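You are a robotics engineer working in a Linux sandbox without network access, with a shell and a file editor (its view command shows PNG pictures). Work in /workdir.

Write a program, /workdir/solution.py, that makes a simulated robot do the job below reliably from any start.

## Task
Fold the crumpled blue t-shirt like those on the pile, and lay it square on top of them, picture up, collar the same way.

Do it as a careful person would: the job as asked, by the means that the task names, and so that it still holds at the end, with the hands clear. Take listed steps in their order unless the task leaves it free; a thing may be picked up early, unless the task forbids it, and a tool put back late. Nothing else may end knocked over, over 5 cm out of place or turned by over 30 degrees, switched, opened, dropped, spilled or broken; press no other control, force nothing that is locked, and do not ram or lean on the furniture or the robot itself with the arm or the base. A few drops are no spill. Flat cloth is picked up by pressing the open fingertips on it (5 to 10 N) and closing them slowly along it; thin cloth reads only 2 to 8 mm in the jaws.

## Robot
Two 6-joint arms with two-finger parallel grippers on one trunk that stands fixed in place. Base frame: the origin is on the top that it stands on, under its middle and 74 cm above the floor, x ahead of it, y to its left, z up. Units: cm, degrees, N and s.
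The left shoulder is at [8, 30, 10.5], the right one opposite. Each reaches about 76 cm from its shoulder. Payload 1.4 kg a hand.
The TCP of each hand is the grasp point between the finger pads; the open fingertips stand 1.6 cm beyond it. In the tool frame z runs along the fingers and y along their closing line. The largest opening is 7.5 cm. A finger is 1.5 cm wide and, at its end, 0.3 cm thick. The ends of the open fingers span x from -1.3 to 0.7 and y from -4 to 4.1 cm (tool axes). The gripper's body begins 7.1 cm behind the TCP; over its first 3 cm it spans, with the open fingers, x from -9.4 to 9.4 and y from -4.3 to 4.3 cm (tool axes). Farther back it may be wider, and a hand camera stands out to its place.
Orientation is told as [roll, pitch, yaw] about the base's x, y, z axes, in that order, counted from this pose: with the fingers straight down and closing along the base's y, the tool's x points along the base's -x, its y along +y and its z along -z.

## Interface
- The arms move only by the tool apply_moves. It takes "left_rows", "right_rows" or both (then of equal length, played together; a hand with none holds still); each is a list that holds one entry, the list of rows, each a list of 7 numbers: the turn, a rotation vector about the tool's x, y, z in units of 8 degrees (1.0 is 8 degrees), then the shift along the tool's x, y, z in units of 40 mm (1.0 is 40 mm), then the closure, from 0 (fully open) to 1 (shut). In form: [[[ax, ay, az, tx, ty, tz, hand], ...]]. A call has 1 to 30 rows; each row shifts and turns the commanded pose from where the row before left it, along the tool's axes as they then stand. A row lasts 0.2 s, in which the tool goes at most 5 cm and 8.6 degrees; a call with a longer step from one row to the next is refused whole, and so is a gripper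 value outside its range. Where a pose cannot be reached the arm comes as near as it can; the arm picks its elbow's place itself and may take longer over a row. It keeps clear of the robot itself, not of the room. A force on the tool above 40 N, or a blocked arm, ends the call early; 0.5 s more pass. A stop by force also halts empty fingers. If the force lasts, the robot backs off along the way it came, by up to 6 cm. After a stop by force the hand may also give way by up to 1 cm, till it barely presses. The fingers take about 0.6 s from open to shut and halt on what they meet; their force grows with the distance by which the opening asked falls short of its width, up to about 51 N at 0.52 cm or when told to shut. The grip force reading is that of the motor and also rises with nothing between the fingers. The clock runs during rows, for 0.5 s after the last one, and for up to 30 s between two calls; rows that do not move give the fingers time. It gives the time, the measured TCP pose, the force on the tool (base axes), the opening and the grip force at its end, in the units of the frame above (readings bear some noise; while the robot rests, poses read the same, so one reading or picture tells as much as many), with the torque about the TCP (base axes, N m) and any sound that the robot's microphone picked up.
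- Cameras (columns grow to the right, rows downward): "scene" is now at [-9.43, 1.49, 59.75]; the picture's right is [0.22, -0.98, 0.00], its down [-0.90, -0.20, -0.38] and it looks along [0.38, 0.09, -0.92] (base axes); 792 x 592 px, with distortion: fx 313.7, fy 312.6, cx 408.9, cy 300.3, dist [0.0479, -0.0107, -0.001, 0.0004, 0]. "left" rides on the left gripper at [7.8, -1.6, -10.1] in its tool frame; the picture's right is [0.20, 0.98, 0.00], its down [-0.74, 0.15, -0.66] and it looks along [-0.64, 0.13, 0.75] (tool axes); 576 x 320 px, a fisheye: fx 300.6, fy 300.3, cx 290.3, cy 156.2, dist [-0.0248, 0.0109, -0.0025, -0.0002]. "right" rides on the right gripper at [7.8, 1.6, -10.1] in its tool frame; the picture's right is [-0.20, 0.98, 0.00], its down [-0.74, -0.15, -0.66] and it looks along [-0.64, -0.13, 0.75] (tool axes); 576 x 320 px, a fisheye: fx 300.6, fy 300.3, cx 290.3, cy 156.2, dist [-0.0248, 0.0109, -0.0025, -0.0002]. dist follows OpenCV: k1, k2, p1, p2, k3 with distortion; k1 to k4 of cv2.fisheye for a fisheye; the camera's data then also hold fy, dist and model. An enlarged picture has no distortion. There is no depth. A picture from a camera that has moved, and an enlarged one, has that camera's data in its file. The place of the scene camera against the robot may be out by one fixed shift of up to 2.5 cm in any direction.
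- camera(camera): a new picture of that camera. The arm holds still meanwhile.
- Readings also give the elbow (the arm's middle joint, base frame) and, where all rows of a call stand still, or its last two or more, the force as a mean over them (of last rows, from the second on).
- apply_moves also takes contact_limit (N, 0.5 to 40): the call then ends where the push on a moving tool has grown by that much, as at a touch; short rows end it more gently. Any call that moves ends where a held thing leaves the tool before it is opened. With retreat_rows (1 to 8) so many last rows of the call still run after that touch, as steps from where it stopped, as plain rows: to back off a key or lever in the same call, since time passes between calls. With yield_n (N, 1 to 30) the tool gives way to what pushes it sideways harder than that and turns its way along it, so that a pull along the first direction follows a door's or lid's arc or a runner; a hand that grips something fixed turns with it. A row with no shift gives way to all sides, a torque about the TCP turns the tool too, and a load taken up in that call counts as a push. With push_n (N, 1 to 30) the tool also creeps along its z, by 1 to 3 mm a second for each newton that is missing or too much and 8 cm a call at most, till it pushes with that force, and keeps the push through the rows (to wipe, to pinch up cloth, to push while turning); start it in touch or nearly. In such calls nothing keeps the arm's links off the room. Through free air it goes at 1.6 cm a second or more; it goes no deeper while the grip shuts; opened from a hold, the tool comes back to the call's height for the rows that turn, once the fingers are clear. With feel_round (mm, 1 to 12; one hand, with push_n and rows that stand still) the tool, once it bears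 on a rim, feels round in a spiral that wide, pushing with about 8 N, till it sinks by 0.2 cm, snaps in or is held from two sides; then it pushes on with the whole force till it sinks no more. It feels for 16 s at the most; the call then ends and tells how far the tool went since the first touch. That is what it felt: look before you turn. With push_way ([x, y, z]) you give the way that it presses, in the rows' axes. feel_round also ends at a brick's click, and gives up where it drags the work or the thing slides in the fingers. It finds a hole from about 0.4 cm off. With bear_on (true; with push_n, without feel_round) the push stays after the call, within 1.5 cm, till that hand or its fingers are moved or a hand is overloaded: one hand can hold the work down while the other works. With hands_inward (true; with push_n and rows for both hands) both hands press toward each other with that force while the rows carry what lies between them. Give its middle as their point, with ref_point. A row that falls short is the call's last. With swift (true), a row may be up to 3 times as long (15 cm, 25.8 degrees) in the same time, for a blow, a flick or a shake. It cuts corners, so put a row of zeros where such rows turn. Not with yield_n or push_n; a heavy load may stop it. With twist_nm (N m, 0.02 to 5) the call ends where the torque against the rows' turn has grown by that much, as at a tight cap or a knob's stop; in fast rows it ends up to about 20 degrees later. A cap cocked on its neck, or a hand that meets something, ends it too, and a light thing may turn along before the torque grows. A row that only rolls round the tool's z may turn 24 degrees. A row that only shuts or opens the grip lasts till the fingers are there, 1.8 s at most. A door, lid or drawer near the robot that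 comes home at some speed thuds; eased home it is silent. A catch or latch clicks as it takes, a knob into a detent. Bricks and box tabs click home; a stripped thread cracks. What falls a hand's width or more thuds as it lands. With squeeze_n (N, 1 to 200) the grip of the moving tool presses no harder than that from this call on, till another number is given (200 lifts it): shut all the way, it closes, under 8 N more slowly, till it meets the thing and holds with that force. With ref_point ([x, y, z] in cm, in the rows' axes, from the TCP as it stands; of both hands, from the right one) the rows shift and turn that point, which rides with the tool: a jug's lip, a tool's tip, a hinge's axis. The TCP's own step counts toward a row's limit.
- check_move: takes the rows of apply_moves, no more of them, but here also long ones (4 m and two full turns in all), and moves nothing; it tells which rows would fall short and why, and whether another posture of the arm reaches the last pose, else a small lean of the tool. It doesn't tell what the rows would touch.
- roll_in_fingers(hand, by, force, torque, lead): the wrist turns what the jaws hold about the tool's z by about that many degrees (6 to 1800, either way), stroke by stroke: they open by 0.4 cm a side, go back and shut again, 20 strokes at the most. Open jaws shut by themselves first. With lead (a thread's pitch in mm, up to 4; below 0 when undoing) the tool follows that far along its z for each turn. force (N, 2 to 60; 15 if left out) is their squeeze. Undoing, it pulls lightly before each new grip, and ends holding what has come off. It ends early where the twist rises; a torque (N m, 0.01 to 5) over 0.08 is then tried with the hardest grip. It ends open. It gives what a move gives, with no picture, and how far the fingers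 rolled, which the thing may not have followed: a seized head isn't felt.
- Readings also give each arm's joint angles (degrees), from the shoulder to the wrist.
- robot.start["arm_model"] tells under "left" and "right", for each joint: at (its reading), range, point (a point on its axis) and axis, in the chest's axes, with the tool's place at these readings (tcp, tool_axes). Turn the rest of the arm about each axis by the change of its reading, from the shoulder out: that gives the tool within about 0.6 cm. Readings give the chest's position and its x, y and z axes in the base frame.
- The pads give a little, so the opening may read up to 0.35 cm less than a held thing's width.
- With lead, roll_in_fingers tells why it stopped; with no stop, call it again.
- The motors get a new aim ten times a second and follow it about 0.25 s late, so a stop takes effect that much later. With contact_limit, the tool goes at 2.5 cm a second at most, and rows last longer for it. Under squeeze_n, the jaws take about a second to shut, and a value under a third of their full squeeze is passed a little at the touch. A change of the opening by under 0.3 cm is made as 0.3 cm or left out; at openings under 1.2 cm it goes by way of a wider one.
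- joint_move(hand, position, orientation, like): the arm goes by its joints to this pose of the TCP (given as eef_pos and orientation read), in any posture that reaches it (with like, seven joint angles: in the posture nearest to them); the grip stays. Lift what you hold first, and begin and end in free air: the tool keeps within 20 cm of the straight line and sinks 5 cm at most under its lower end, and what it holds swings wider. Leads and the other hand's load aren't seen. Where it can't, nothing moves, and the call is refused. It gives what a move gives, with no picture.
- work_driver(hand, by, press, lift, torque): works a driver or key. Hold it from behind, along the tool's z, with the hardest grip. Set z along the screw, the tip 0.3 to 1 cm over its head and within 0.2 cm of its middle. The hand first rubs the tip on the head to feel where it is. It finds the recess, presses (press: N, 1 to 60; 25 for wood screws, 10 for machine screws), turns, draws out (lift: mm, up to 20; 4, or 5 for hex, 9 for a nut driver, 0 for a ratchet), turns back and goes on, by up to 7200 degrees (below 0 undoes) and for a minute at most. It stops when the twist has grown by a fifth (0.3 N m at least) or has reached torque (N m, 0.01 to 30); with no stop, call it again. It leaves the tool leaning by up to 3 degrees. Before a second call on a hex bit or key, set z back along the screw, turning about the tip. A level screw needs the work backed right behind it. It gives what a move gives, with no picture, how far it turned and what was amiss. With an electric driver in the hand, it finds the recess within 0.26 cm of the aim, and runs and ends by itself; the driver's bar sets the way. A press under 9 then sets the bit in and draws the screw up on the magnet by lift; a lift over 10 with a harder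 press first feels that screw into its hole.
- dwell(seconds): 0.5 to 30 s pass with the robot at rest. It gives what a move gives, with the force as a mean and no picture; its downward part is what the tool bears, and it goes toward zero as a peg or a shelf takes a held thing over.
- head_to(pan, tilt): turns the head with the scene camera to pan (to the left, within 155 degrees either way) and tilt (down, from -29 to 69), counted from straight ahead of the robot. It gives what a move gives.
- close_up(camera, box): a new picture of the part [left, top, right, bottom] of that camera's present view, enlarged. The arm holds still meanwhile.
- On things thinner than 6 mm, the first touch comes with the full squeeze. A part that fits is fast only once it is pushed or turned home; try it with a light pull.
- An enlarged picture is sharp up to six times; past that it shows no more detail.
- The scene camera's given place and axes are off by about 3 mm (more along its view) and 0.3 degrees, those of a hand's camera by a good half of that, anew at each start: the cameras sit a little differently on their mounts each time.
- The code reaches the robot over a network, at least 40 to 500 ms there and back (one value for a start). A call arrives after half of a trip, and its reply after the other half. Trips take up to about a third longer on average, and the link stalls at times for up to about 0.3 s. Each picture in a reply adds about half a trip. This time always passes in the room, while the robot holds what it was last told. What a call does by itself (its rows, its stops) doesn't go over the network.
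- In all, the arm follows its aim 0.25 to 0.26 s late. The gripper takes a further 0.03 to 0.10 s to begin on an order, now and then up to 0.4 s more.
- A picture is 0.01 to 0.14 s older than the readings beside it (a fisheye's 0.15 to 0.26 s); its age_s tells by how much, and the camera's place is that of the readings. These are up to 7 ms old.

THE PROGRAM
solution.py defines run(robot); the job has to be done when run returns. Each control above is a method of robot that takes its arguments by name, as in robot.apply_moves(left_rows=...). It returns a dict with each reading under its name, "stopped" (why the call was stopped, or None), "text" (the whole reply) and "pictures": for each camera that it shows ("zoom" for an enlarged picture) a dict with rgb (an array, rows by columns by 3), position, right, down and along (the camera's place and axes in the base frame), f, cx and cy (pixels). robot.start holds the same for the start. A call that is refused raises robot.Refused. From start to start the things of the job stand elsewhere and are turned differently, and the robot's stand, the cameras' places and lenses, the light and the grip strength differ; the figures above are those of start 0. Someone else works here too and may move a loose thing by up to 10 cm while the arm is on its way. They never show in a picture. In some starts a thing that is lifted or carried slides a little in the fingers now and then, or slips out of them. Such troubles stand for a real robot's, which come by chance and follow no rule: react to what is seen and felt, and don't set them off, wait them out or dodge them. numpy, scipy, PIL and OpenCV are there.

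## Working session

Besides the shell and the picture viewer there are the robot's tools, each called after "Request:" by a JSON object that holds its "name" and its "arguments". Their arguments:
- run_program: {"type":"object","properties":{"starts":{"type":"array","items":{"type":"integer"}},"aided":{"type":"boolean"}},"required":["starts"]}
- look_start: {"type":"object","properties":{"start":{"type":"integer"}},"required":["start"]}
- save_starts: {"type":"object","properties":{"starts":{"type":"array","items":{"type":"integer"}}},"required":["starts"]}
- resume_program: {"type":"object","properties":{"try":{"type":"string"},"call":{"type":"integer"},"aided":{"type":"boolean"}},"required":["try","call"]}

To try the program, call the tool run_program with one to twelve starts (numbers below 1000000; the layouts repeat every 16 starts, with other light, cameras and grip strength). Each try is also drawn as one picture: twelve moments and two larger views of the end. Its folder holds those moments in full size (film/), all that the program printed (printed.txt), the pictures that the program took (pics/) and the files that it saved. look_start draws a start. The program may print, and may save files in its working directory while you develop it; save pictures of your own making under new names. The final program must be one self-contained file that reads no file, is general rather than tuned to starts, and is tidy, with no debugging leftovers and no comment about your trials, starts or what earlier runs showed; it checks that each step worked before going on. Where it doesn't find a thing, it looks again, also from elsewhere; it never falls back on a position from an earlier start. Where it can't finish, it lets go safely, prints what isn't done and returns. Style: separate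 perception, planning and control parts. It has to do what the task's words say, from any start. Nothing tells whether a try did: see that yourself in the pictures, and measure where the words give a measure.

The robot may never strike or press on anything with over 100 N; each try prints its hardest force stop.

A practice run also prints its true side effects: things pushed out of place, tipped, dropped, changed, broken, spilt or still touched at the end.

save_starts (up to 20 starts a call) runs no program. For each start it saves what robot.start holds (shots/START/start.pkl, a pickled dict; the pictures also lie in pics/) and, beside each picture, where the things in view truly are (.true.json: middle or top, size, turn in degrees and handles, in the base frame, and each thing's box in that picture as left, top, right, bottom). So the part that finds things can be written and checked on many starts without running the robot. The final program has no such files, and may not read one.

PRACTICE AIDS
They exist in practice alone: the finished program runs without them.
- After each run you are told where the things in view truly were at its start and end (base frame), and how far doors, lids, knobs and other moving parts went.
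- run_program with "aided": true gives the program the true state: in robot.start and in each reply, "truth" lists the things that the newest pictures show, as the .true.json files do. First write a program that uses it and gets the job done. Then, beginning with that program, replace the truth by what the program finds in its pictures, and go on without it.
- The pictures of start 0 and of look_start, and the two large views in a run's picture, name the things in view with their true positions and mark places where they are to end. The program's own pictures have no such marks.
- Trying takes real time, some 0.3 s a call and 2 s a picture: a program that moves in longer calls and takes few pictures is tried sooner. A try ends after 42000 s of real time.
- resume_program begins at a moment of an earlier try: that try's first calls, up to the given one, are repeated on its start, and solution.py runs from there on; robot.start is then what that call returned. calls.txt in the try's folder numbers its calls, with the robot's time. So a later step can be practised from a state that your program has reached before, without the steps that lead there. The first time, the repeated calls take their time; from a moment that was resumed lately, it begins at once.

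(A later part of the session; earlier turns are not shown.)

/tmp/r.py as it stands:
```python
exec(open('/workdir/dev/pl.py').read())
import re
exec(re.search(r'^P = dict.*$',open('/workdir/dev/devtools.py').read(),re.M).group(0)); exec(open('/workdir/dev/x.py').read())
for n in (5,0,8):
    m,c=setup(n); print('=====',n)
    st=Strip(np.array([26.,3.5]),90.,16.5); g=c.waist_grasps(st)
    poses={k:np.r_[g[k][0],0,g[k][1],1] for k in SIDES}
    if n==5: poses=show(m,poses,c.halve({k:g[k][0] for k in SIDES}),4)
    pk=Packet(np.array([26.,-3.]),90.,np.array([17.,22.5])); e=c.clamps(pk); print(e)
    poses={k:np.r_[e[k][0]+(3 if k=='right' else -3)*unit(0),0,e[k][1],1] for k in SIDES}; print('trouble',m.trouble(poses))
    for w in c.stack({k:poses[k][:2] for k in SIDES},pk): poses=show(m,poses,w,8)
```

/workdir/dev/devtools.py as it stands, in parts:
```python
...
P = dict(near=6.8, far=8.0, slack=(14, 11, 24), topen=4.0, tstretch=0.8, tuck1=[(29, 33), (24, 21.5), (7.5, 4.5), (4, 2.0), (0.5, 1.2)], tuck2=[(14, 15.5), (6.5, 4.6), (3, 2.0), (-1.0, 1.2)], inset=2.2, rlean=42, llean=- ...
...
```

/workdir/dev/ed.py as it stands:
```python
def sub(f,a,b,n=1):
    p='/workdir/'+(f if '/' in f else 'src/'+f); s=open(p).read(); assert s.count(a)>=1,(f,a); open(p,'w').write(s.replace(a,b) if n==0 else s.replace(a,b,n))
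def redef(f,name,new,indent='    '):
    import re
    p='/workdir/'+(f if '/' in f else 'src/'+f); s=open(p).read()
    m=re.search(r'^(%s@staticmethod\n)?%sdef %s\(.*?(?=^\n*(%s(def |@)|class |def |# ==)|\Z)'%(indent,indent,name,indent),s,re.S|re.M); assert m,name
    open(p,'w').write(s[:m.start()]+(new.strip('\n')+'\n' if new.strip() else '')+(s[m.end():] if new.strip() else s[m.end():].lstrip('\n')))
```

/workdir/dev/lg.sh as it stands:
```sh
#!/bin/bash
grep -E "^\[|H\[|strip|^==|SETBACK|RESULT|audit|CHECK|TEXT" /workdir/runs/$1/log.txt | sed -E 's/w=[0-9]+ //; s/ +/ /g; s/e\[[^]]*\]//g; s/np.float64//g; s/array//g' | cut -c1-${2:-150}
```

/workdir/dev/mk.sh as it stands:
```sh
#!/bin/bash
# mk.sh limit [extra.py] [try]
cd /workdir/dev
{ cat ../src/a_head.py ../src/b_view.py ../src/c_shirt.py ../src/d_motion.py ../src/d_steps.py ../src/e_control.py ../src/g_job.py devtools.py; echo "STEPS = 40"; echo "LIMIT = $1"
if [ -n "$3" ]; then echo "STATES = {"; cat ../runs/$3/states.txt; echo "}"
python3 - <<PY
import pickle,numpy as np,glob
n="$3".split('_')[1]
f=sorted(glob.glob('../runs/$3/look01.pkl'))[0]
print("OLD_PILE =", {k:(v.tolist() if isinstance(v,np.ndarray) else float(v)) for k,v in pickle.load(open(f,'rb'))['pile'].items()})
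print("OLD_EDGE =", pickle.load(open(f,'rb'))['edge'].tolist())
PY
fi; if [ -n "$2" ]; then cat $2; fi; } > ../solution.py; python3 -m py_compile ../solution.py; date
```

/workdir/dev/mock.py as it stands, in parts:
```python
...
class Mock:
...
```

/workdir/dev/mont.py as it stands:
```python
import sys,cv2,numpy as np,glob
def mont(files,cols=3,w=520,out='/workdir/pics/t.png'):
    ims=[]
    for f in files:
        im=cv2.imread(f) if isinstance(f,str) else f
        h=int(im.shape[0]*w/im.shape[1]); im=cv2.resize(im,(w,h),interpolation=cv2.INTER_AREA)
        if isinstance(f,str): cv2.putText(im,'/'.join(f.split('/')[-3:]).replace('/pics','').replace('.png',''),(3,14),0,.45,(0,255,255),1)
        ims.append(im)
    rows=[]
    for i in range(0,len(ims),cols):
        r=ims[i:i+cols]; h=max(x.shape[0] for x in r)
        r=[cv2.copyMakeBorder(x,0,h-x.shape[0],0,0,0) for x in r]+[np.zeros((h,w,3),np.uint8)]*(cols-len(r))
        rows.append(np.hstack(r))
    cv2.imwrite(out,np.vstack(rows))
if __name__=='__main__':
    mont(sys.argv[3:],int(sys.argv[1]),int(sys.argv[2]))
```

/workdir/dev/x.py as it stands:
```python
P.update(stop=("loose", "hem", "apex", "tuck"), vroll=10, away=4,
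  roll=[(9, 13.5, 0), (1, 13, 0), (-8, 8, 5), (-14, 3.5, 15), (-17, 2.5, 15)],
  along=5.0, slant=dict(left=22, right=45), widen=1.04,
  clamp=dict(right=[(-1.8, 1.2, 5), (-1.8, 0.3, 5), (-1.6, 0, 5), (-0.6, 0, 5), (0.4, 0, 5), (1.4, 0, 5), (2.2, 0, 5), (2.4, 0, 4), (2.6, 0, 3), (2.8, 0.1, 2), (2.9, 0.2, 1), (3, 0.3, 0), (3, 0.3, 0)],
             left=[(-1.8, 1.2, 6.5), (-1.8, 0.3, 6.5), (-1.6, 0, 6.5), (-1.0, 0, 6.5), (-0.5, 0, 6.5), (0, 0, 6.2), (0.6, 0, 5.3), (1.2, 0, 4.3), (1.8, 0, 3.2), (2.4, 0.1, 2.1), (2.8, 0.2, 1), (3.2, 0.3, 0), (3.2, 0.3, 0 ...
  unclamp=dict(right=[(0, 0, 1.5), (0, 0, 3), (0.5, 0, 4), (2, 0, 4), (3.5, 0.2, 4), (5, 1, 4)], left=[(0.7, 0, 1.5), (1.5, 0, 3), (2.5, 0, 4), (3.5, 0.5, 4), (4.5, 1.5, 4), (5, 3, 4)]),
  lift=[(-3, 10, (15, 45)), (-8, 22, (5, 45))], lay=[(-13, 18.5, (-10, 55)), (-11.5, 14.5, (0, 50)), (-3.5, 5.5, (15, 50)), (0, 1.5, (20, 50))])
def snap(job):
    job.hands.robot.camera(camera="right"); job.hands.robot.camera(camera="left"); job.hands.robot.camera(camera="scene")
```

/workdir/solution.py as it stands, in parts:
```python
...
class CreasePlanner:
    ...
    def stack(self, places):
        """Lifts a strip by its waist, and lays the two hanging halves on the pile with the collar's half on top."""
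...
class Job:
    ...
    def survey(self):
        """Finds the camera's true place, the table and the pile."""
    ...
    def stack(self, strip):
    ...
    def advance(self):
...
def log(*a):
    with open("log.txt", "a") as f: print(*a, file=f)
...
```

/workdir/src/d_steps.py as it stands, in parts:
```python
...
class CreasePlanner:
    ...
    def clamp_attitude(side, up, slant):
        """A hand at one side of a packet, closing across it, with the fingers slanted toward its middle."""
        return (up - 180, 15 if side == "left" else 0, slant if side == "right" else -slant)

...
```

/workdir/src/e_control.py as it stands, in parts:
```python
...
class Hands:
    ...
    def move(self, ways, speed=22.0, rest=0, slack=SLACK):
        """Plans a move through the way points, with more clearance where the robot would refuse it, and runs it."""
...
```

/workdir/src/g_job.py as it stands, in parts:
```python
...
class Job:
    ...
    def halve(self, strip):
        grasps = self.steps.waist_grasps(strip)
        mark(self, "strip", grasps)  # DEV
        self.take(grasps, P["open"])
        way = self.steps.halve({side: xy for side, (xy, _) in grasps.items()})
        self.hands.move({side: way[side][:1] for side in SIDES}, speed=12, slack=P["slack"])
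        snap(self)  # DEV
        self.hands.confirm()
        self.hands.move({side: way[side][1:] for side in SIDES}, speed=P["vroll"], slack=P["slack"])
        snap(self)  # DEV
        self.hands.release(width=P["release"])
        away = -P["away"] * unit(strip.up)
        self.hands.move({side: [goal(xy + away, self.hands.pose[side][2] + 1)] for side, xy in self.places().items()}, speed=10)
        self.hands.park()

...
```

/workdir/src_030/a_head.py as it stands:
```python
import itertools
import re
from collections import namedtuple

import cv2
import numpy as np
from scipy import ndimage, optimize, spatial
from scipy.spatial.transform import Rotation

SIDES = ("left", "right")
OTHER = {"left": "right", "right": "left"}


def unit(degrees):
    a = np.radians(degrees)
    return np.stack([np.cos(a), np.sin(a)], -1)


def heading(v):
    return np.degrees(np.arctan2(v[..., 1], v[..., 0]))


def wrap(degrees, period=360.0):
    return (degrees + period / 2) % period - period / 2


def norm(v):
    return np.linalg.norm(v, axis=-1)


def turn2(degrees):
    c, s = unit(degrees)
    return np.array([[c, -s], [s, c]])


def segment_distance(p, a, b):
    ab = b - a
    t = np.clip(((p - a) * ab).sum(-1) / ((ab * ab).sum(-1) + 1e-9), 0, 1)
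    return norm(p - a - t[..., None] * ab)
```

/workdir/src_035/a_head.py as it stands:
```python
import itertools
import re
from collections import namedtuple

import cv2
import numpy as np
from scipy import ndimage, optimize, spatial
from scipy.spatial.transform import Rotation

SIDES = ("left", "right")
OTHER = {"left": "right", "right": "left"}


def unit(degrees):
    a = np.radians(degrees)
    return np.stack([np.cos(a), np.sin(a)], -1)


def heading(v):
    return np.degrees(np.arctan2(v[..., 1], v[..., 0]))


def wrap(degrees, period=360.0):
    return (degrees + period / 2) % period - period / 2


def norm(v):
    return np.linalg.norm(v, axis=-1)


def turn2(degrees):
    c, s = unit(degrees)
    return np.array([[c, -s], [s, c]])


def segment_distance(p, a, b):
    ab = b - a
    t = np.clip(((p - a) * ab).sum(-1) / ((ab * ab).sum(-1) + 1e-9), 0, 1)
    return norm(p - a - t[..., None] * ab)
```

```bash
cd /workdir && python3 - <<'E'
exec(open('/workdir/dev/ed.py').read())
sub('d_steps.py','return (up - 180, 15 if side == "left" else 0, slant if side == "right" else -slant)','return (up - 180, 15, -slant) if side == "left" else (up, 0, -slant)')
E
python3 /tmp/r.py | grep -v "^{" | sed -n '9,60p'; bash dev/mk.sh 200 x.py 035_start5; A=runs/035_start5/pics; ls $A/*zoom* | sed -n 13,18p
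```

```text
trouble 0.5154588898083863
   0 [ 31.5   1.7   1.  -90.   15.  -21.3] [ 20.5   1.7   1.   90.    0.  -45. ] 0.0
   8 [ 31.7  -6.   22.  -87.8  27.8   3.9] [ 20.3  -6.   22.   91.2   1.9 -45.3] 0.0
max trouble 0.0
   0 [ 32.4  -5.2  22.  -86.5  27.6   4. ] [ 21.   -5.4  22.   92.4   1.9 -45.6] 0.0
   8 [ 49.5  15.7  22.5 -57.   27.1  10.1] [ 40.6   9.6  22.5 124.5   1.5 -54.7] 0.0
   12 [ 56.1  23.8  22.7 -46.3  30.   18. ] [ 48.3  15.5  22.7 136.9   1.6 -57.5] 0.0
max trouble 0.0
   0 [ 55.9  24.   21.9 -45.9  29.7  16. ] [ 48.   15.7  21.9 136.9   1.4 -56.3] 0.0
   8 [ 46.7  32.7   5.7 -42.2  17.5 -19.6] [ 38.8  24.4   5.7 136.5   0.  -50. ] 0.0
max trouble 0.0
===== 0
trouble 0.5154588898083863
   0 [ 31.5   1.7   1.  -90.   15.  -21.3] [ 20.5   1.7   1.   90.    0.  -45. ] 0.0
   8 [ 31.7  -6.   22.  -87.6  27.6   4.1] [ 20.3  -6.   22.   91.    1.8 -45.3] 0.0
max trouble 0.0
   0 [ 32.4  -5.2  22.  -86.3  27.5   4.2] [ 21.   -5.5  22.   92.4   1.8 -45.8] 0.0
   8 [ 48.5  14.7  22.6 -54.2  26.4  10.4] [ 39.9   8.2  22.6 127.1   1.3 -55.7] 0.0
   11 [ 52.7  19.9  22.7 -47.1  26.7  14.9] [ 44.8  11.7  22.7 135.7   0.9 -57.7] 0.0
max trouble 0.0
   0 [ 52.5  20.1  21.9 -46.6  26.   13. ] [ 44.5  11.9  21.9 135.7   0.9 -56.9] 0.0
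   8 [ 43.4  29.    5.7 -44.3  15.6 -20. ] [ 35.5  20.8   5.7 135.7   0.  -50. ] 0.0
max trouble 0.0
===== 8
trouble 0.5154588898083863
   0 [ 31.5   1.7   1.  -90.   15.  -21.3] [ 20.5   1.7   1.   90.    0.  -45. ] 0.0
   8 [ 31.7  -6.   22.  -87.8  27.8   3.9] [ 20.3  -6.   22.   91.2   1.9 -45.3] 0.0
max trouble 0.0
   0 [ 32.4  -5.2  22.  -86.8  27.6   4. ] [ 21.   -5.4  22.   92.2   1.9 -45.5] 0.0
   8 [ 49.7  15.1  22.4 -64.9  31.4   9.8] [ 40.3  10.4  22.4 117.6   3.  -54. ] 0.0
   15 [ 63.2  30.9  22.7 -40.7  37.3  27.3] [ 55.3  22.7  22.7 138.2   2.5 -68.2] 0.0
max trouble 0.0
   0 [ 63.   31.2  21.7 -41.5  36.6  25.2] [ 55.   22.9  21.7 138.3   2.4 -67.1] 0.0
   8 [ 53.9  39.9   5.7 -34.5  32.6 -19.5] [ 45.9  31.7   5.7 142.4  13.1 -55. ] 0.0
max trouble 0.0
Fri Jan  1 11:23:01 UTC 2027
runs/035_start5/pics/039_zoom.json
runs/035_start5/pics/039_zoom.png
runs/035_start5/pics/040_zoom.json
runs/035_start5/pics/040_zoom.png
runs/035_start5/pics/059_zoom.json
runs/035_start5/pics/059_zoom.png
```

```bash
cd /workdir && cat > /tmp/m2.py <<'E'
import sys,os,runpy,pickle,numpy as np
sys.path.insert(0,'/workdir/dev'); import mock
os.makedirs('/tmp/mock',exist_ok=True); os.chdir('/tmp/mock'); os.system('rm -f *')
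g=runpy.run_path('/workdir/solution.py')
A='/workdir/runs/035_start5/pics/'
import glob
z=sorted(glob.glob(A+'*zoom.png'))
r=mock.Mock(5,['/workdir/runs/025_start5/pics/005_zoom.png',z[14]])
job=g['Job'](r); job.survey(); job.advance()
job.stack(g['Packet'](np.array([26.,-3.]),90.,np.array([17.,22.5])))
os.system("grep -v '   H' log.txt | sed 's/ e\\[[^]]*\\]//g; s/ F[-0-9.]*//g' | cut -c1-170")
E
python3 /tmp/m2.py
```

```text
Traceback (most recent call last):
  File "/tmp/m2.py", line 9, in <module>
    job=g['Job'](r); job.survey(); job.advance()
                                   ~~~~~~~~~~~^^
  File "/workdir/solution.py", line 1126, in advance
    sight, ends, self.ends = self.look(), self.ends, None
                             ~~~~~~~~~^^
  File "/workdir/solution.py", line 1013, in look
    keep(self, sight)  # DEV
    ~~~~^^^^^^^^^^^^^
  File "/workdir/solution.py", line 1228, in keep
    pickle.dump(dict(pics=job.last, white=job.room.table.white, edge=job.room.table.edge, pile=vars(job.room.pile), truth=truth(job.hands), t=job.hands.reading['t'], ends=getattr(job, 'ends', None)), open(f"look{COUNT[0]:02d}.pkl", "wb"))
                          ^^^^^^^^
AttributeError: 'Job' object has no attribute 'last'
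```

```bash
cd /workdir && sed -i "s/job=g\['Job'\](r); job.survey()/job=g['Job'](r); g['restore'](job); job.survey()/" /tmp/m2.py && python3 /tmp/m2.py
```

```text
[park>move] t=2.4 w=0 | l [25.5 29.1 20.5] a[ 0 20  0] w4.0 | r [ 25.5 -29.1  20.5] a[ 0 20  0] w4.0 
[survey] t=2.4 w=0 | l [25.5 29.1 20.5] a[ 0 20  0] w4.0 | r [ 25.5 -29.1  20.5] a[ 0 20  0] w4.0 
[survey] t=2.4 w=0 | l [25.5 29.1 20.5] a[ 0 20  0] w4.0 | r [ 25.5 -29.1  20.5] a[ 0 20  0] w4.0 
   strip [ -8.2   8.2 -27.1  16.4   1.2]
== 1 strip {'right': (array([19.9,  3.7]), array([-1.4, 42. ,  0. ])), 'left': (array([31.9,  3.4]), array([ -1.4, -10. ,   0. ]))} t 2.4
[press_and_close>move] t=5.6 w=1 | l [31.9  3.4  2.4] a[ -1 -10   0] w7.0 | r [19.9  3.7  2.4] a[-3 41  0] w7.0 
[pinch>press_and_close] t=8.4 w=1 | l [31.9  3.4 -0.9] a[ -1 -10   0] w0.3 | r [19.9  3.7 -0.9] a[-3 41  0] w0.3 
[halve>move] t=11.2 w=2 | l [32.5 12.3 13.5] a[  1  -6 -12] w0.3 | r [19.7 12.7 13.5] a[-1 41  6] w0.3 
   audit trouble 1.5 at row 17 of 21
[halve>move] t=16.2 w=2 | l [ 31.9 -13.6   2.5] a[-43  20  13] w0.3 | r [ 19.1 -13.3   2.5] a[ 7 51 17] w0.3 
[halve>release] t=17.6 w=2 | l [ 31.9 -13.6   2.8] a[-43  20  13] w3.0 | r [ 19.1 -13.3   2.8] a[ 7 51 17] w3.0 
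[halve>move] t=19.4 w=2 | l [ 31.8 -17.6   3.8] a[-45  23   7] w3.0 | r [ 19.  -17.3   3.8] a[ 7 46 13] w3.0 
[park>move] t=23.2 w=3 | l [25.5 29.1 20.5] a[ 0 20  0] w4.0 | r [ 25.5 -29.1  20.5] a[ 0 20  0] w4.0 
== 1 packet {'left': (array([34.5,  2. ]), array([-90.,  15., -22.])), 'right': (array([17.5,  2. ]), array([ 90.,   0., -45.]))} t 23.2
[clamp>move] t=27.2 w=3 | l [33.3  2.   3.2] a[-90  16 -21] w6.5 | r [17.5  2.   3.9] a[ 90   0 -45] w5.0 
[stack>clamp] t=31.0 w=3 | l [31.3  2.  -0.7] a[-90  15 -22] w0.3 | r [20.5  2.  -0.6] a[ 90   0 -45] w0.3 
[stack>move] t=34.8 w=3 | l [31.5 -6.  22. ] a[-88  28   4] w0.3 | r [20.3 -6.  22. ] a[ 91   2 -45] w0.3 
[stack>move] t=39.2 w=3 | l [55.9 23.7 22.7] a[-46  30  17] w0.3 | r [48.3 15.4 22.7] a[138   2 -57] w0.3 
[stack>move] t=42.4 w=4 | l [46.4 32.5  5.7] a[-43  17 -20] w0.3 | r [38.8 24.2  5.7] a[137   0 -50] w0.3 
[stack>unclamp] t=44.4 w=4 | l [48.5 34.8  9.4] a[-43  17 -20] w4.0 | r [36.3 21.5  8.2] a[137   0 -50] w4.0 
   audit trouble 31.3 at row 0 of 22
[park>move] t=49.6 w=4 | l [25.5 29.1 20.5] a[ 0 20  0] w4.0 | r [ 25.5 -29.1  20.5] a[ 0 20  0] w4.0 
```

```bash
cd /workdir && python3 - <<'E'
exec(open('/workdir/dev/ed.py').read())
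sub('dev/x.py','(-8, 8, 5), (-14, 3.5, 15), (-17, 2.5, 15)]','(-8, 8, 0), (-14, 3.5, 0), (-17, 2.5, 0)]')
sub('dev/x.py','(3.5, 0.5, 4), (4.5, 1.5, 4), (5, 3, 4)]','(3.2, 0, 4), (4, 0.2, 4), (4.5, 0.5, 4)]')
E
bash dev/mk.sh 200 x.py 035_start5; python3 /tmp/m2.py | tail -16
```

```text
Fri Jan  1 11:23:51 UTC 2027
[press_and_close>move] t=5.6 w=2 | l [31.9  3.4  2.4] a[ -1 -10   0] w7.0 | r [19.9  3.7  2.4] a[-3 41  0] w7.0 
[pinch>press_and_close] t=8.4 w=2 | l [31.9  3.4 -0.9] a[ -1 -10   0] w0.3 | r [19.9  3.7 -0.9] a[-3 41  0] w0.3 
[halve>move] t=11.2 w=2 | l [32.5 12.3 13.5] a[  1  -6 -12] w0.3 | r [19.7 12.7 13.5] a[-1 41  6] w0.3 
[halve>move] t=15.4 w=2 | l [ 31.9 -13.6   2.5] a[ 8  1 -6] w0.3 | r [ 19.1 -13.3   2.5] a[-5 47  1] w0.3 
[halve>release] t=16.8 w=2 | l [ 31.9 -13.6   2.8] a[ 8  1 -6] w3.0 | r [ 19.1 -13.3   2.8] a[-5 47  1] w3.0 
[halve>move] t=18.6 w=2 | l [ 31.8 -17.6   3.8] a[  9   4 -13] w3.0 | r [ 19.  -17.3   3.8] a[-5 47  1] w3.0 
[park>move] t=22.4 w=3 | l [25.5 29.1 20.5] a[ 0 20  0] w4.0 | r [ 25.5 -29.1  20.5] a[ 0 20  0] w4.0 
== 1 packet {'left': (array([34.5,  2. ]), array([-90.,  15., -22.])), 'right': (array([17.5,  2. ]), array([ 90.,   0., -45.]))} t 22.4
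[clamp>move] t=26.4 w=3 | l [33.3  2.   3.2] a[-90  16 -21] w6.5 | r [17.5  2.   3.9] a[ 90   0 -45] w5.0 
[stack>clamp] t=30.2 w=3 | l [31.3  2.  -0.7] a[-90  15 -22] w0.3 | r [20.5  2.  -0.6] a[ 90   0 -45] w0.3 
[stack>move] t=34.0 w=3 | l [31.5 -6.  22. ] a[-88  28   4] w0.3 | r [20.3 -6.  22. ] a[ 91   2 -45] w0.3 
[stack>move] t=38.4 w=3 | l [55.9 23.7 22.7] a[-46  30  17] w0.3 | r [48.3 15.4 22.7] a[138   2 -57] w0.3 
[stack>move] t=41.6 w=4 | l [46.4 32.5  5.7] a[-43  18 -20] w0.3 | r [38.8 24.2  5.7] a[137   0 -50] w0.3 
[stack>unclamp] t=43.6 w=4 | l [48.2 34.4  6.9] a[-43  18 -20] w4.0 | r [36.3 21.5  8.2] a[137   0 -50] w4.0 
   audit trouble 4.4 at row 0 of 22
[park>move] t=48.8 w=4 | l [25.5 29.1 20.5] a[ 0 20  0] w4.0 | r [ 25.5 -29.1  20.5] a[ 0 20  0] w4.0 
```

Request:
{"name": "resume_program", "arguments": {"try": "035_start5", "call": 88, "aided": true}}

```text
start 5: the program ran to its end; ended at 212 s after 60 calls; force stops 0; side effects: none; picture: runs/036_start5/film.png
truly, at the start (base frame, cm): blue t-shirt middle [27.2, 3.4, 2.4], its own corners (two of the hem, then the upper outer ends) [[26.1, 0.6, 0.1], [28.3, 1.7, 0.1], [28.2, 8.8, 0.1], [32.9, -2.6, 0.7]], the middle of its top edge [22.3, 6.9, 1.0], 24% lying open; folded blue t-shirt middle [46.2, 25.2, 3.1], turned 46.0 degrees; folded blue t-shirt middle [46.9, 25.7, 1.0], turned 44.0 degrees
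truly, at the end (base frame, cm): blue t-shirt middle [47.0, 17.8, 4.4], its own corners (two of the hem, then the upper outer ends) [[40.5, 4.1, 0.2], [45.2, 2.0, 0.1], [57.2, 27.4, 4.6], [46.1, 22.2, 4.2]], the middle of its top edge [39.2, 31.4, 4.3], 40% lying open; folded blue t-shirt middle [47.3, 24.4, 3.1], turned 38.0 degrees; folded blue t-shirt middle [48.6, 26.8, 1.0], turned 38.0 degrees
```

```bash
cd /workdir; bash dev/lg.sh 036_start5 175 | sed -n '5,60p'; ls runs/036_start5/pics/*.png | xargs -n1 basename | tr '\n' ' '; python3 dev/zoom.py 3 10 6 -26 50 32 036_start5:1,2; cp pics/t.png pics/a.png; python3 dev/mont.py 4 435 $(ls runs/036_start5/pics/*_{right,left}.png | sort | head -12) $(ls runs/036_start5/pics/*zoom.png | tail -1); python3 -c "
import cv2,numpy as np
a=cv2.imread('pics/a.png');b=cv2.imread('pics/t.png');cv2.imwrite('pics/t.png',np.vstack([a,b]))"
```

```text
[run>survey] t=151.5 | l [25.6 29.1 20.5]  a[ 0 20 0] F-1.1 w4.08 | r [ 25.6 -28.9 20.2]  a[ 0 20 0] F-1.0 w3.95 
 H[[24.3,-16.5,0.2],[30.1,-18.0,0.2]] S[[29.2,15.1,1.5],[29.1,14.5,0.1]] N[27.1,25.6,0.2] open 0.5 top 3.1
 strip [ -8.3 8.3 -27.2 16.6 1.2]
== 1 strip {'right': (([19.8, 3.6]), ([-1.4, 42. , 0. ])), 'left': (([32. , 3.3]), ([ -1.4, -10. , 0. ]))} t 151.5
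[press_and_close>move] t=157.0 | l [32. 3.2 3. ]  a[ -1 -10 0] F1.0 w6.83 | r [19.9 3.8 3. ]  a[-3 41 0] F1.5 w6.85 
 H[[24.3,-16.5,0.2],[30.1,-18.0,0.2]] S[[29.2,15.1,1.5],[29.1,14.5,0.1]] N[27.1,25.6,0.2] open 0.5 top 3.1
[pinch>press_and_close] t=159.6 | l [31.7 3.5 0.4]  a[ -1 -10 0] F4.8 w0.55 | r [20.6 5.2 1.4]  a[-3 41 0] F7.1 w0.57 
 H[[23.3,-14.1,0.2],[31.2,-14.9,0.2]] S[[29.8,13.9,1.5],[29.6,13.4,0.1]] N[29.2,23.4,0.2] open 0.44 top 3.8
[halve>move] t=162.5 | l [32.4 12.4 12.8]  a[ 1 -6 -11] F0.1 w0.53 | r [19.8 12.5 13.6]  a[ 0 42 6] F-1.6 w0.47 
 H[[23.7,0.2,0.2],[30.9,0.0,0.2]] S[[29.0,13.7,1.9],[29.3,12.4,0.1]] N[29.1,23.7,0.2] open 0.29 top 15.5
[halve>move] t=167.1 | l [ 31.6 -13.4 2.9]  a[ 7 1 -7] F-1.0 w0.53 | r [ 19.1 -12.6 2.7]  a[-4 46 0] F1.2 w0.47 
 H[[23.4,-5.2,0.1],[30.3,-5.7,0.1]] S[[27.1,-2.3,2.4],[26.4,-2.5,0.2]] N[26.1,5.7,0.2] open 0.25 top 5.0
[halve>release] t=173.8 | l [ 32. -13.8 3.3]  a[ 7 1 -7] F0.8 w3.02 | r [ 19. -13.3 2.6]  a[-4 46 0] F-1.7 w2.98 
 H[[23.4,-5.2,0.1],[30.3,-5.7,0.1]] S[[27.0,-2.2,2.4],[26.4,-2.5,0.1]] N[26.1,5.7,0.2] open 0.27 top 4.5
[halve>move] t=175.6 | l [ 31.8 -17.2 3.5]  a[ 8 4 -14] F0.3 w3.02 | r [ 18.9 -16.9 4.1]  a[-4 46 0] F0.9 w2.98 
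 H[[23.6,-5.5,0.1],[30.5,-6.4,0.1]] S[[27.5,-2.8,2.4],[26.8,-3.0,0.1]] N[27.7,4.7,0.2] open 0.28 top 4.1
[park>move] t=180.3 | l [25.6 29.2 20.1]  a[ 0 20 0] F-1.5 w4.03 | r [ 25.5 -29.1 20.2]  a[ 0 20 0] F-3.2 w4.03 
 H[[23.6,-5.5,0.1],[30.5,-6.4,0.1]] S[[27.4,-2.7,2.4],[26.8,-3.0,0.1]] N[27.6,4.8,0.2] open 0.28 top 4.2
== 2 packet {'left': (([35.7, -1.6]), ([-96.6, 15. , -22. ])), 'right': (([17.4, 0.5]), ([ 83.4, 0. , -45. ]))} t 180.3
[clamp>move] t=184.9 | l [34.6 -1.3 3.6]  a[-96 17 -19] F-1.6 w6.42 | r [17.3 0.7 4.2]  a[ 83 0 -45] F1.2 w4.92 
 H[[23.6,-5.5,0.1],[30.5,-6.4,0.1]] S[[27.4,-2.7,2.4],[26.8,-3.0,0.1]] N[27.6,4.8,0.2] open 0.28 top 4.2
[stack>clamp] t=188.5 | l [33.1 -1.2 0.6]  a[-97 15 -22] F4.6 w0.35 | r [21.1 0.4 0.8]  a[ 83 0 -45] F2.9 w0.53 
 H[[23.8,-5.6,0.1],[30.5,-6.4,0.1]] S[[27.7,-2.7,1.6],[26.9,-3.0,0.1]] N[28.6,5.1,0.2] open 0.25 top 4.3
[stack>move] t=192.9 | l [31.5 -9.1 21.5]  a[-93 29 7] F0.8 w0.35 | r [19.5 -7.7 21.6]  a[ 86 6 -45] F-1.8 w0.53 
 H[[23.6,-6.0,0.2],[30.2,-7.0,0.1]] S[[32.4,-8.5,7.2],[24.1,-8.3,13.8]] N[26.5,-3.2,19.2] open 0.16 top 23.4
[stack>move] t=197.8 | l [55.8 23.5 22.8]  a[-45 29 20] F-0.8 w0.35 | r [47.6 14.9 23.1]  a[137 0 -56] F-1.8 w0.53 
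 H[[40.5,4.1,0.2],[45.1,1.8,0.1]] S[[58.7,24.9,8.5],[50.3,17.7,14.2]] N[48.7,22.9,20.1] open 0.25 top 23.9
[stack>move] t=201.7 | l [47.3 33.2 6.2]  a[-42 19 -20] F0.1 w0.35 | r [39.1 24. 6.9]  a[137 0 -50] F-0.1 w0.53 
 H[[40.5,4.1,0.2],[45.2,2.0,0.1]] S[[57.5,27.3,4.6],[46.3,22.3,4.2]] N[40.1,31.6,4.3] open 0.4 top 8.5
[stack>unclamp] t=203.7 | l [48.4 34.4 6.6]  a[-42 19 -20] F-1.0 w4.0 | r [37.3 22.2 6.1]  a[137 0 -50] F-0.4 w4.03 
 H[[40.5,4.1,0.2],[45.2,2.0,0.1]] S[[57.2,27.4,4.5],[46.1,22.2,4.2]] N[39.2,31.4,4.3] open 0.4 top 7.8
 TEXT ['left hand out of reach, approached as far as the arm can: row 5 (row 5: joint 4 at its end (1 is at the shoulder); short by 1.0 cm and 0.0 degrees)'] [-13.1, 47.8, 0.0
SETBACK a pose was out of reach
[let_go>release] t=204.8 | l [48.2 34.4 6.6]  a[-42 20 -19] F-0.6 w4.0 | r [37.3 22.2 6.2]  a[137 0 -49] F-0.3 w4.03 
 H[[40.5,4.1,0.2],[45.2,2.0,0.1]] S[[57.2,27.4,4.6],[46.1,22.2,4.2]] N[39.2,31.4,4.3] open 0.4 top 7.8
 audit trouble 0.7 at row 0 of 22
[park>move] t=210.5 | l [25.8 29.3 20.4]  a[ 0 20 0] F1.4 w4.0 | r [ 25.5 -29.4 20.9]  a[ 0 20 0] F1.7 w4.03 
 H[[40.5,4.1,0.2],[45.2,2.0,0.1]] S[[57.2,27.4,4.6],[46.1,22.2,4.2]] N[39.2,31.4,4.3] open 0.4 top 7.9
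[run>let_go] t=211.3 | l [25.7 29.1 20.5]  a[ 0 20 0] F-0.5 w4.0 | r [ 25.5 -29.4 20.9]  a[ 0 20 0] F1.2 w4.03 
 H[[40.5,4.1,0.2],[45.2,2.0,0.1]] S[[57.2,27.4,4.6],[46.1,22.2,4.2]] N[39.2,31.4,4.3] open 0.4 top 7.9
[run>let_go] t=212.1 | l [25.7 29.1 20.5]  a[ 0 20 0] F0.9 w4.0 | r [ 25.5 -29.2 20.8]  a[ 0 20 0] F0.3 w4.03 
 H[[40.5,4.1,0.2],[45.2,2.0,0.1]] S[[57.2,27.4,4.6],[46.1,22.2,4.2]] N[39.2,31.4,4.3] open 0.4 top 7.9
== 3 loose {'right': (([41.3, 4.8]), ([74.9, 20. , 0. ]))} t 212.1
115_scene.png 116_zoom.png 117_zoom.png 118_zoom.png 119_zoom.png 127_right.png 128_left.png 129_scene.png 132_right.png 133_left.png 134_scene.png 141_zoom.png 142_zoom.png 147_right.png 148_left.png 149_scene.png 152_right.png 153_left.png 154_scene.png 157_right.png 158_left.png 159_scene.png 162_right.png 163_left.png 164_scene.png 171_zoom.png 172_zoom.png 
```

View /workdir/pics/t.png

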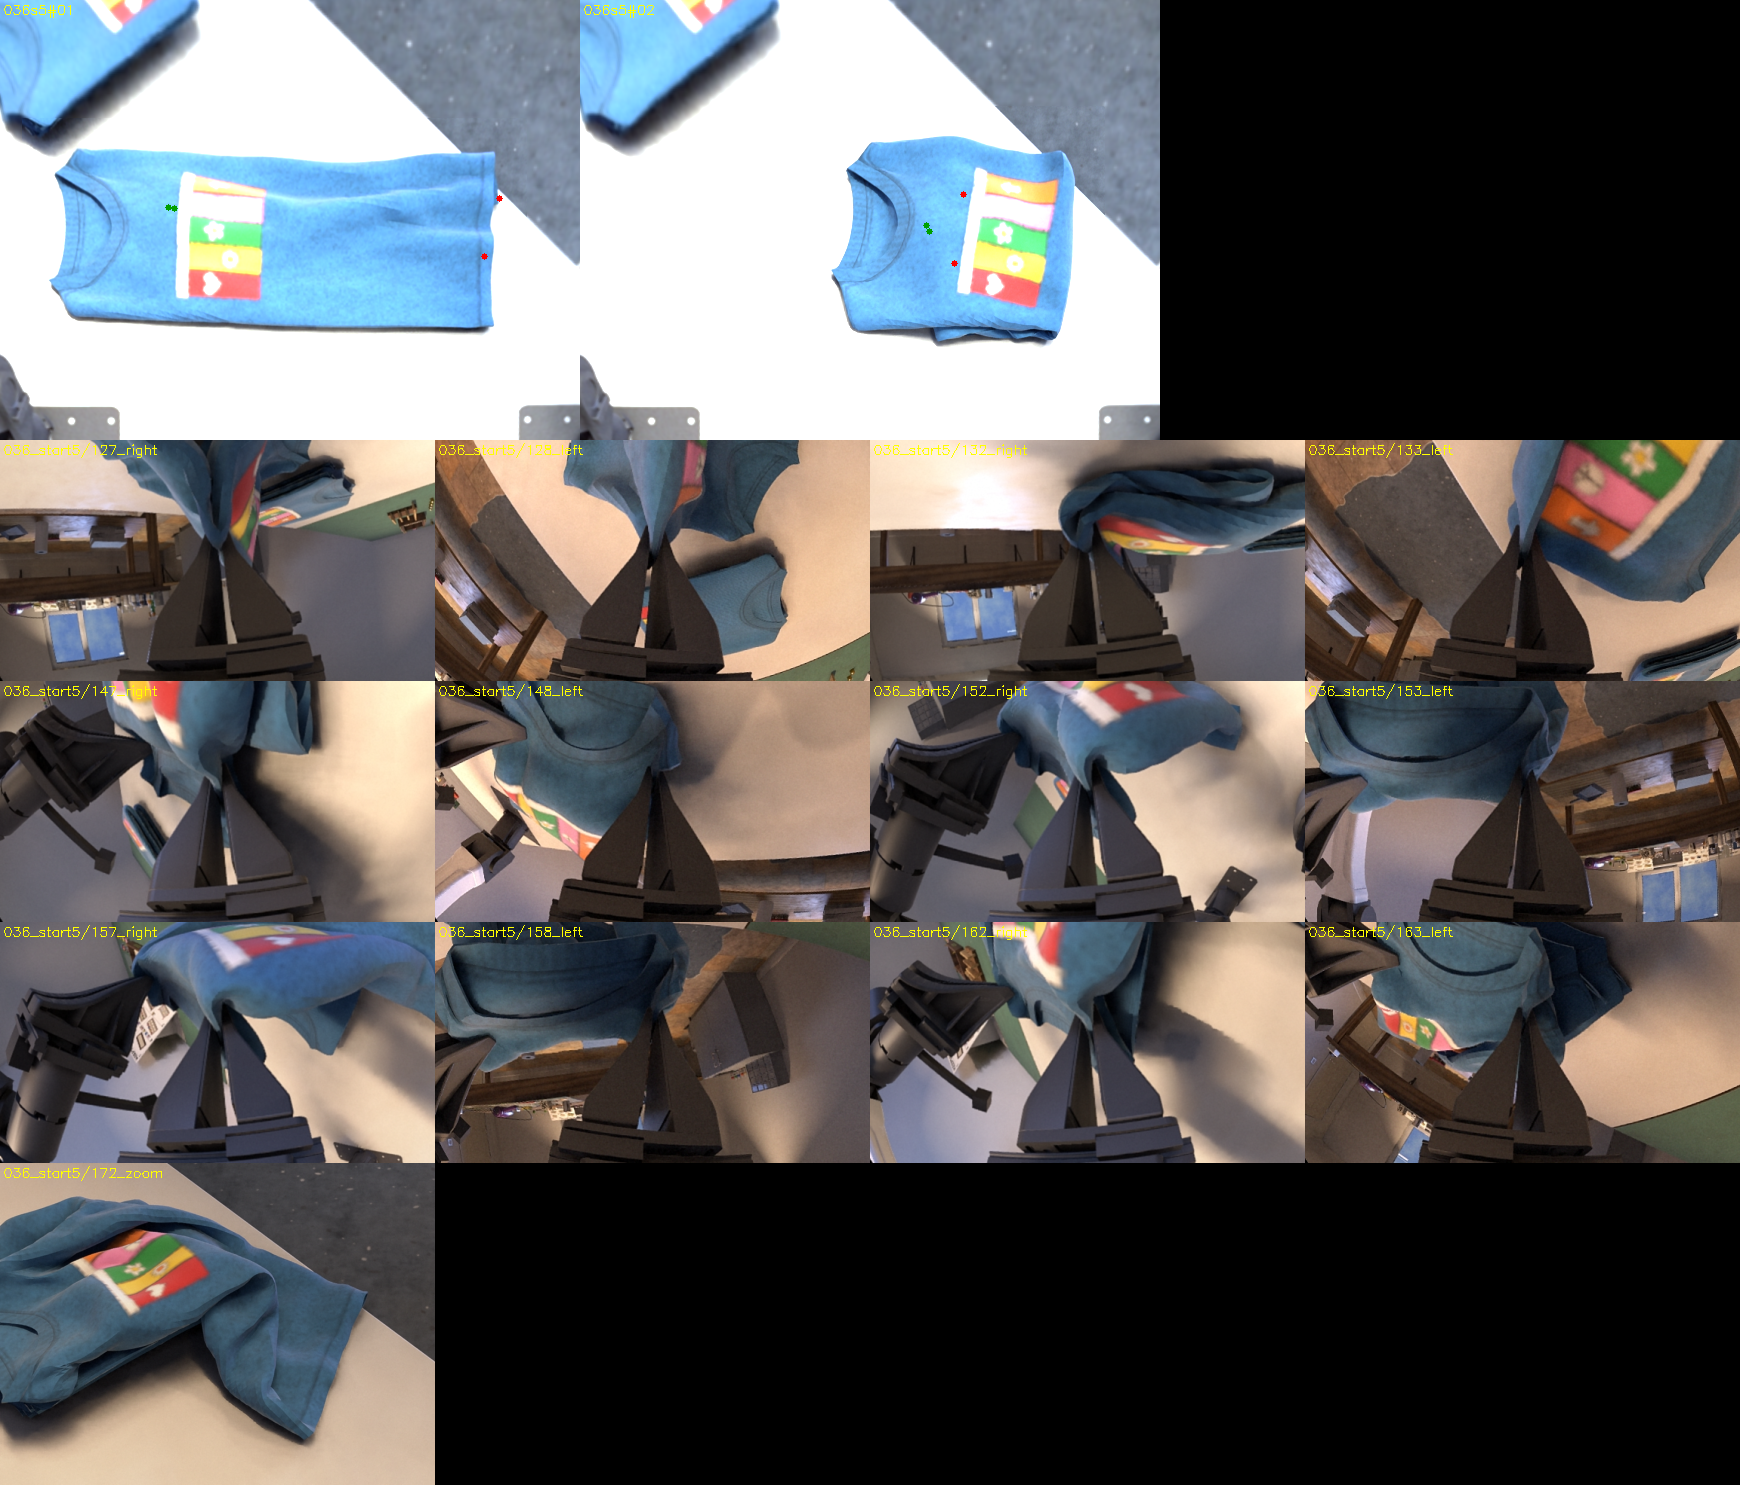

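```bash
cd /workdir && python3 - <<'E'
exec(open('/workdir/dev/ed.py').read())
sub('dev/x.py','roll=[(9, 13.5, 0), (1, 13, 0), (-8, 8, 0), (-14, 3.5, 0), (-17, 2.5, 0)]','roll=[(9, 16.8, 0), (2, 17.2, 0), (-4.5, 15.6, 0), (-10.5, 11, 0), (-14.5, 5.5, 0), (-17, 2.5, 0)]')
sub('dev/x.py','(-3.5, 5.5, (15, 50)), (0, 1.5, (20, 50))','(-3.5, 5.5, (5, 50)), (0, 1.5, (10, 50))')
sub('g_job.py','''        self.hands.move({side: way[side][1:] for side in SIDES}''','''        self.hands.move({side: way[side][1:2] for side in SIDES}, speed=P["vroll"], slack=P["slack"])  # DEV
        snap(self)  # DEV
        self.hands.move({side: way[side][1:] for side in SIDES}''')
E
cat > dev/wr.sh <<'E'
#!/bin/bash
# wr.sh run looks pattern n : top views + wrist pictures
cd /workdir
python3 dev/zoom.py 4 7.5 6 -26 50 32 $1:$2; cp pics/t.png pics/a.png
python3 dev/mont.py 4 435 $(ls runs/$1/pics/*_{right,left}.png | sort | sed -n "$3") $(ls runs/$1/pics/*zoom.png | tail -1)
python3 -c "
import cv2,numpy as np
a=cv2.imread('pics/a.png');b=cv2.imread('pics/t.png');w=min(a.shape[1],b.shape[1]);cv2.imwrite('pics/t.png',np.vstack([a[:,:w],b[:,:w]]))"
E
bash dev/mk.sh 200 x.py 035_start5
```

```text
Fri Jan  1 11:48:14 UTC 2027
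```

Request:
{"name": "resume_program", "arguments": {"try": "035_start5", "call": 88, "aided": true}}

```text
start 5: the program ran to its end; ended at 223 s after 77 calls; force stops 0; side effects: none; picture: runs/037_start5/film.png
truly, at the start (base frame, cm): blue t-shirt middle [27.2, 3.4, 2.4], its own corners (two of the hem, then the upper outer ends) [[26.1, 0.6, 0.1], [28.3, 1.7, 0.1], [28.2, 8.8, 0.1], [32.9, -2.6, 0.7]], the middle of its top edge [22.3, 6.9, 1.0], 24% lying open; folded blue t-shirt middle [46.2, 25.2, 3.1], turned 46.0 degrees; folded blue t-shirt middle [46.9, 25.7, 1.0], turned 44.0 degrees
truly, at the end (base frame, cm): blue t-shirt middle [46.9, 22.6, 5.6], its own corners (two of the hem, then the upper outer ends) [[38.8, 25.7, 5.4], [44.4, 32.7, 4.6], [45.5, 26.5, 5.0], [43.3, 24.6, 5.3]], the middle of its top edge [38.7, 30.7, 4.3], 27% lying open; folded blue t-shirt middle [47.6, 24.5, 3.1], turned 36.0 degrees; folded blue t-shirt middle [48.7, 26.8, 1.0], turned 38.0 degrees
```

```bash
cd /workdir; bash dev/lg.sh 037_start5 150 | sed -n '9,42p' | grep -v "park>"; bash dev/wr.sh 037_start5 1,2 '3p;4p;5p;7p;8p;9p;11p;13p;15p;16p;17p'
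```

```text
[press_and_close>move] t=157.2 | l [32. 3.3 3. ]  a[ -1 -10 0] F0.6 w6.83 | r [19.9 3.8 3. ]  a[-3 41 0] F1.4 w6.85 
 H[[24.3,-16.5,0.2],[30.1,-18.0,0.2]] S[[29.2,15.1,1.5],[29.1,14.5,0.1]] N[27.1,25.6,0.2] open 0.5 top 3.1
[pinch>press_and_close] t=159.9 | l [31.8 3.3 0.5]  a[ -1 -10 0] F5.7 w0.57 | r [20.6 5.1 1.4]  a[-3 41 0] F7.2 w0.57 
 H[[23.2,-13.9,0.2],[31.1,-14.8,0.2]] S[[29.8,13.8,1.6],[29.6,13.3,0.1]] N[29.2,23.2,0.2] open 0.44 top 3.8
 CHECK right hand would fall short: row 11 (row 11: the arm would meet the other arm; short by 0.5 cm and 0.0 degrees; no clear posture reaches the la
[halve>move] t=163.1 | l [32.5 12.4 16.3]  a[ 9 -3 -15] F-0.5 w0.57 | r [19.9 12.4 16.8]  a[ 7 44 5] F0.0 w0.47 
 H[[24.2,3.5,0.2],[31.7,4.3,0.2]] S[[28.1,11.0,2.6],[26.7,9.3,0.4]] N[29.2,21.1,0.2] open 0.24 top 19.0
[halve>move] t=165.5 | l [32. 5.8 17.1]  a[ 3 -5 -20] F-2.0 w0.57 | r [19.5 6.3 16.9]  a[-1 42 0] F2.2 w0.47 
 H[[24.0,3.4,0.2],[31.7,4.3,0.2]] S[[27.4,6.7,3.1],[25.6,5.7,1.3]] N[29.2,14.5,0.2] open 0.17 top 19.6
[halve>move] t=170.2 | l [ 31.6 -13.6 2.8]  a[ 9 0 -7] F0.1 w0.57 | r [ 19. -12.8 2.7]  a[-4 45 0] F-0.2 w0.47 
 H[[21.8,1.8,0.4],[31.2,2.6,0.7]] S[[27.6,-1.4,1.1],[24.0,-1.1,1.4]] N[26.5,5.5,0.2] open 0.27 top 4.9
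[halve>release] t=172.8 | l [ 31.9 -13.8 3.3]  a[ 9 0 -7] F-0.6 w2.98 | r [ 18.9 -13.1 2.8]  a[-4 45 0] F0.0 w3.0 
 H[[21.7,1.8,0.4],[31.2,2.6,0.7]] S[[27.6,-1.3,1.1],[24.0,-1.1,1.4]] N[26.5,5.5,0.2] open 0.28 top 4.9
[halve>move] t=174.6 | l [ 31.9 -17.3 3.8]  a[ 10 2 -14] F0.0 w2.98 | r [ 18.8 -16.8 3.9]  a[-4 45 0] F1.0 w3.0 
 H[[21.8,1.8,0.4],[31.4,2.4,0.7]] S[[27.8,-1.6,1.3],[24.0,-1.2,1.4]] N[27.0,5.0,0.2] open 0.29 top 3.8
 H[[21.8,1.8,0.4],[31.4,2.4,0.7]] S[[27.8,-1.6,1.2],[24.0,-1.2,1.4]] N[27.0,5.0,0.2] open 0.29 top 3.8
== 2 packet {'left': (([35.2, -0.8]), ([-93.1, 15. , -22. ])), 'right': (([16.7, 0.2]), ([ 86.9, 0. , -45. ]))} t 178.6
[clamp>move] t=183.1 | l [34.1 -0.6 3.8]  a[-93 16 -21] F-0.7 w6.42 | r [16.6 0.3 4.4]  a[ 85 -1 -43] F1.1 w4.97 
 H[[21.8,1.8,0.4],[31.4,2.4,0.7]] S[[27.8,-1.6,1.2],[24.0,-1.2,1.4]] N[27.0,5.0,0.2] open 0.29 top 3.8
[stack>clamp] t=186.7 | l [32.3 -1. 0.9]  a[-93 15 -22] F7.3 w0.7 | r [20.6 0.3 1.2]  a[ 87 0 -45] F5.2 w0.82 
 H[[23.5,1.9,0.3],[31.5,2.2,0.3]] S[[28.6,-1.9,1.0],[25.6,-1.5,0.8]] N[28.0,5.4,0.2] open 0.24 top 4.0
[stack>move] t=190.9 | l [31.3 -8.6 22.1]  a[-91 30 5] F-1.5 w0.65 | r [19.2 -7.9 21.6]  a[ 90 4 -45] F-0.8 w0.8 
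 H[[21.5,-6.0,20.5],[31.2,-6.2,19.2]] S[[26.6,-9.5,19.1],[23.8,-9.4,19.6]] N[26.2,-3.1,19.3] open 0.16 top 24.4
[stack>move] t=195.7 | l [55.9 23.3 22.7]  a[-44 29 20] F-1.9 w0.65 | r [47.7 14.9 23.1]  a[137 0 -56] F-1.5 w0.8 
 H[[47.1,17.7,21.0],[54.4,24.5,20.0]] S[[53.4,18.7,19.7],[51.2,16.8,20.1]] N[48.4,23.1,20.0] open 0.16 top 25.1
[stack>move] t=199.3 | l [47.1 32.9 5.6]  a[-43 15 -10] F2.0 w0.62 | r [39.2 24. 7.5]  a[137 0 -50] F1.0 w0.8 
 H[[39.3,26.2,5.3],[44.5,32.8,4.5]] S[[46.2,26.7,4.7],[43.6,24.8,5.1]] N[39.7,31.6,4.3] open 0.25 top 8.6
[stack>unclamp] t=201.5 | l [49.2 35.6 7. ]  a[-43 15 -10] F-1.5 w4.03 | r [36.1 20.8 6.8]  a[137 0 -50] F0.3 w4.0 
 H[[38.8,25.6,5.4],[44.4,32.7,4.6]] S[[45.5,26.5,5.0],[43.3,24.6,5.3]] N[38.7,30.7,4.3] open 0.27 top 8.3
 H[[38.8,25.7,5.4],[44.4,32.7,4.6]] S[[45.5,26.5,5.0],[43.3,24.6,5.3]] N[38.7,30.7,4.3] open 0.27 top 8.3
== 3 done {} t 206.6
RESULT corners [[-6.109710221633583, 11.121614983509742], [-11.203328165499595, -11.102359823934721], [6.2829493445697135, -12.67401463363193], [7.073
```

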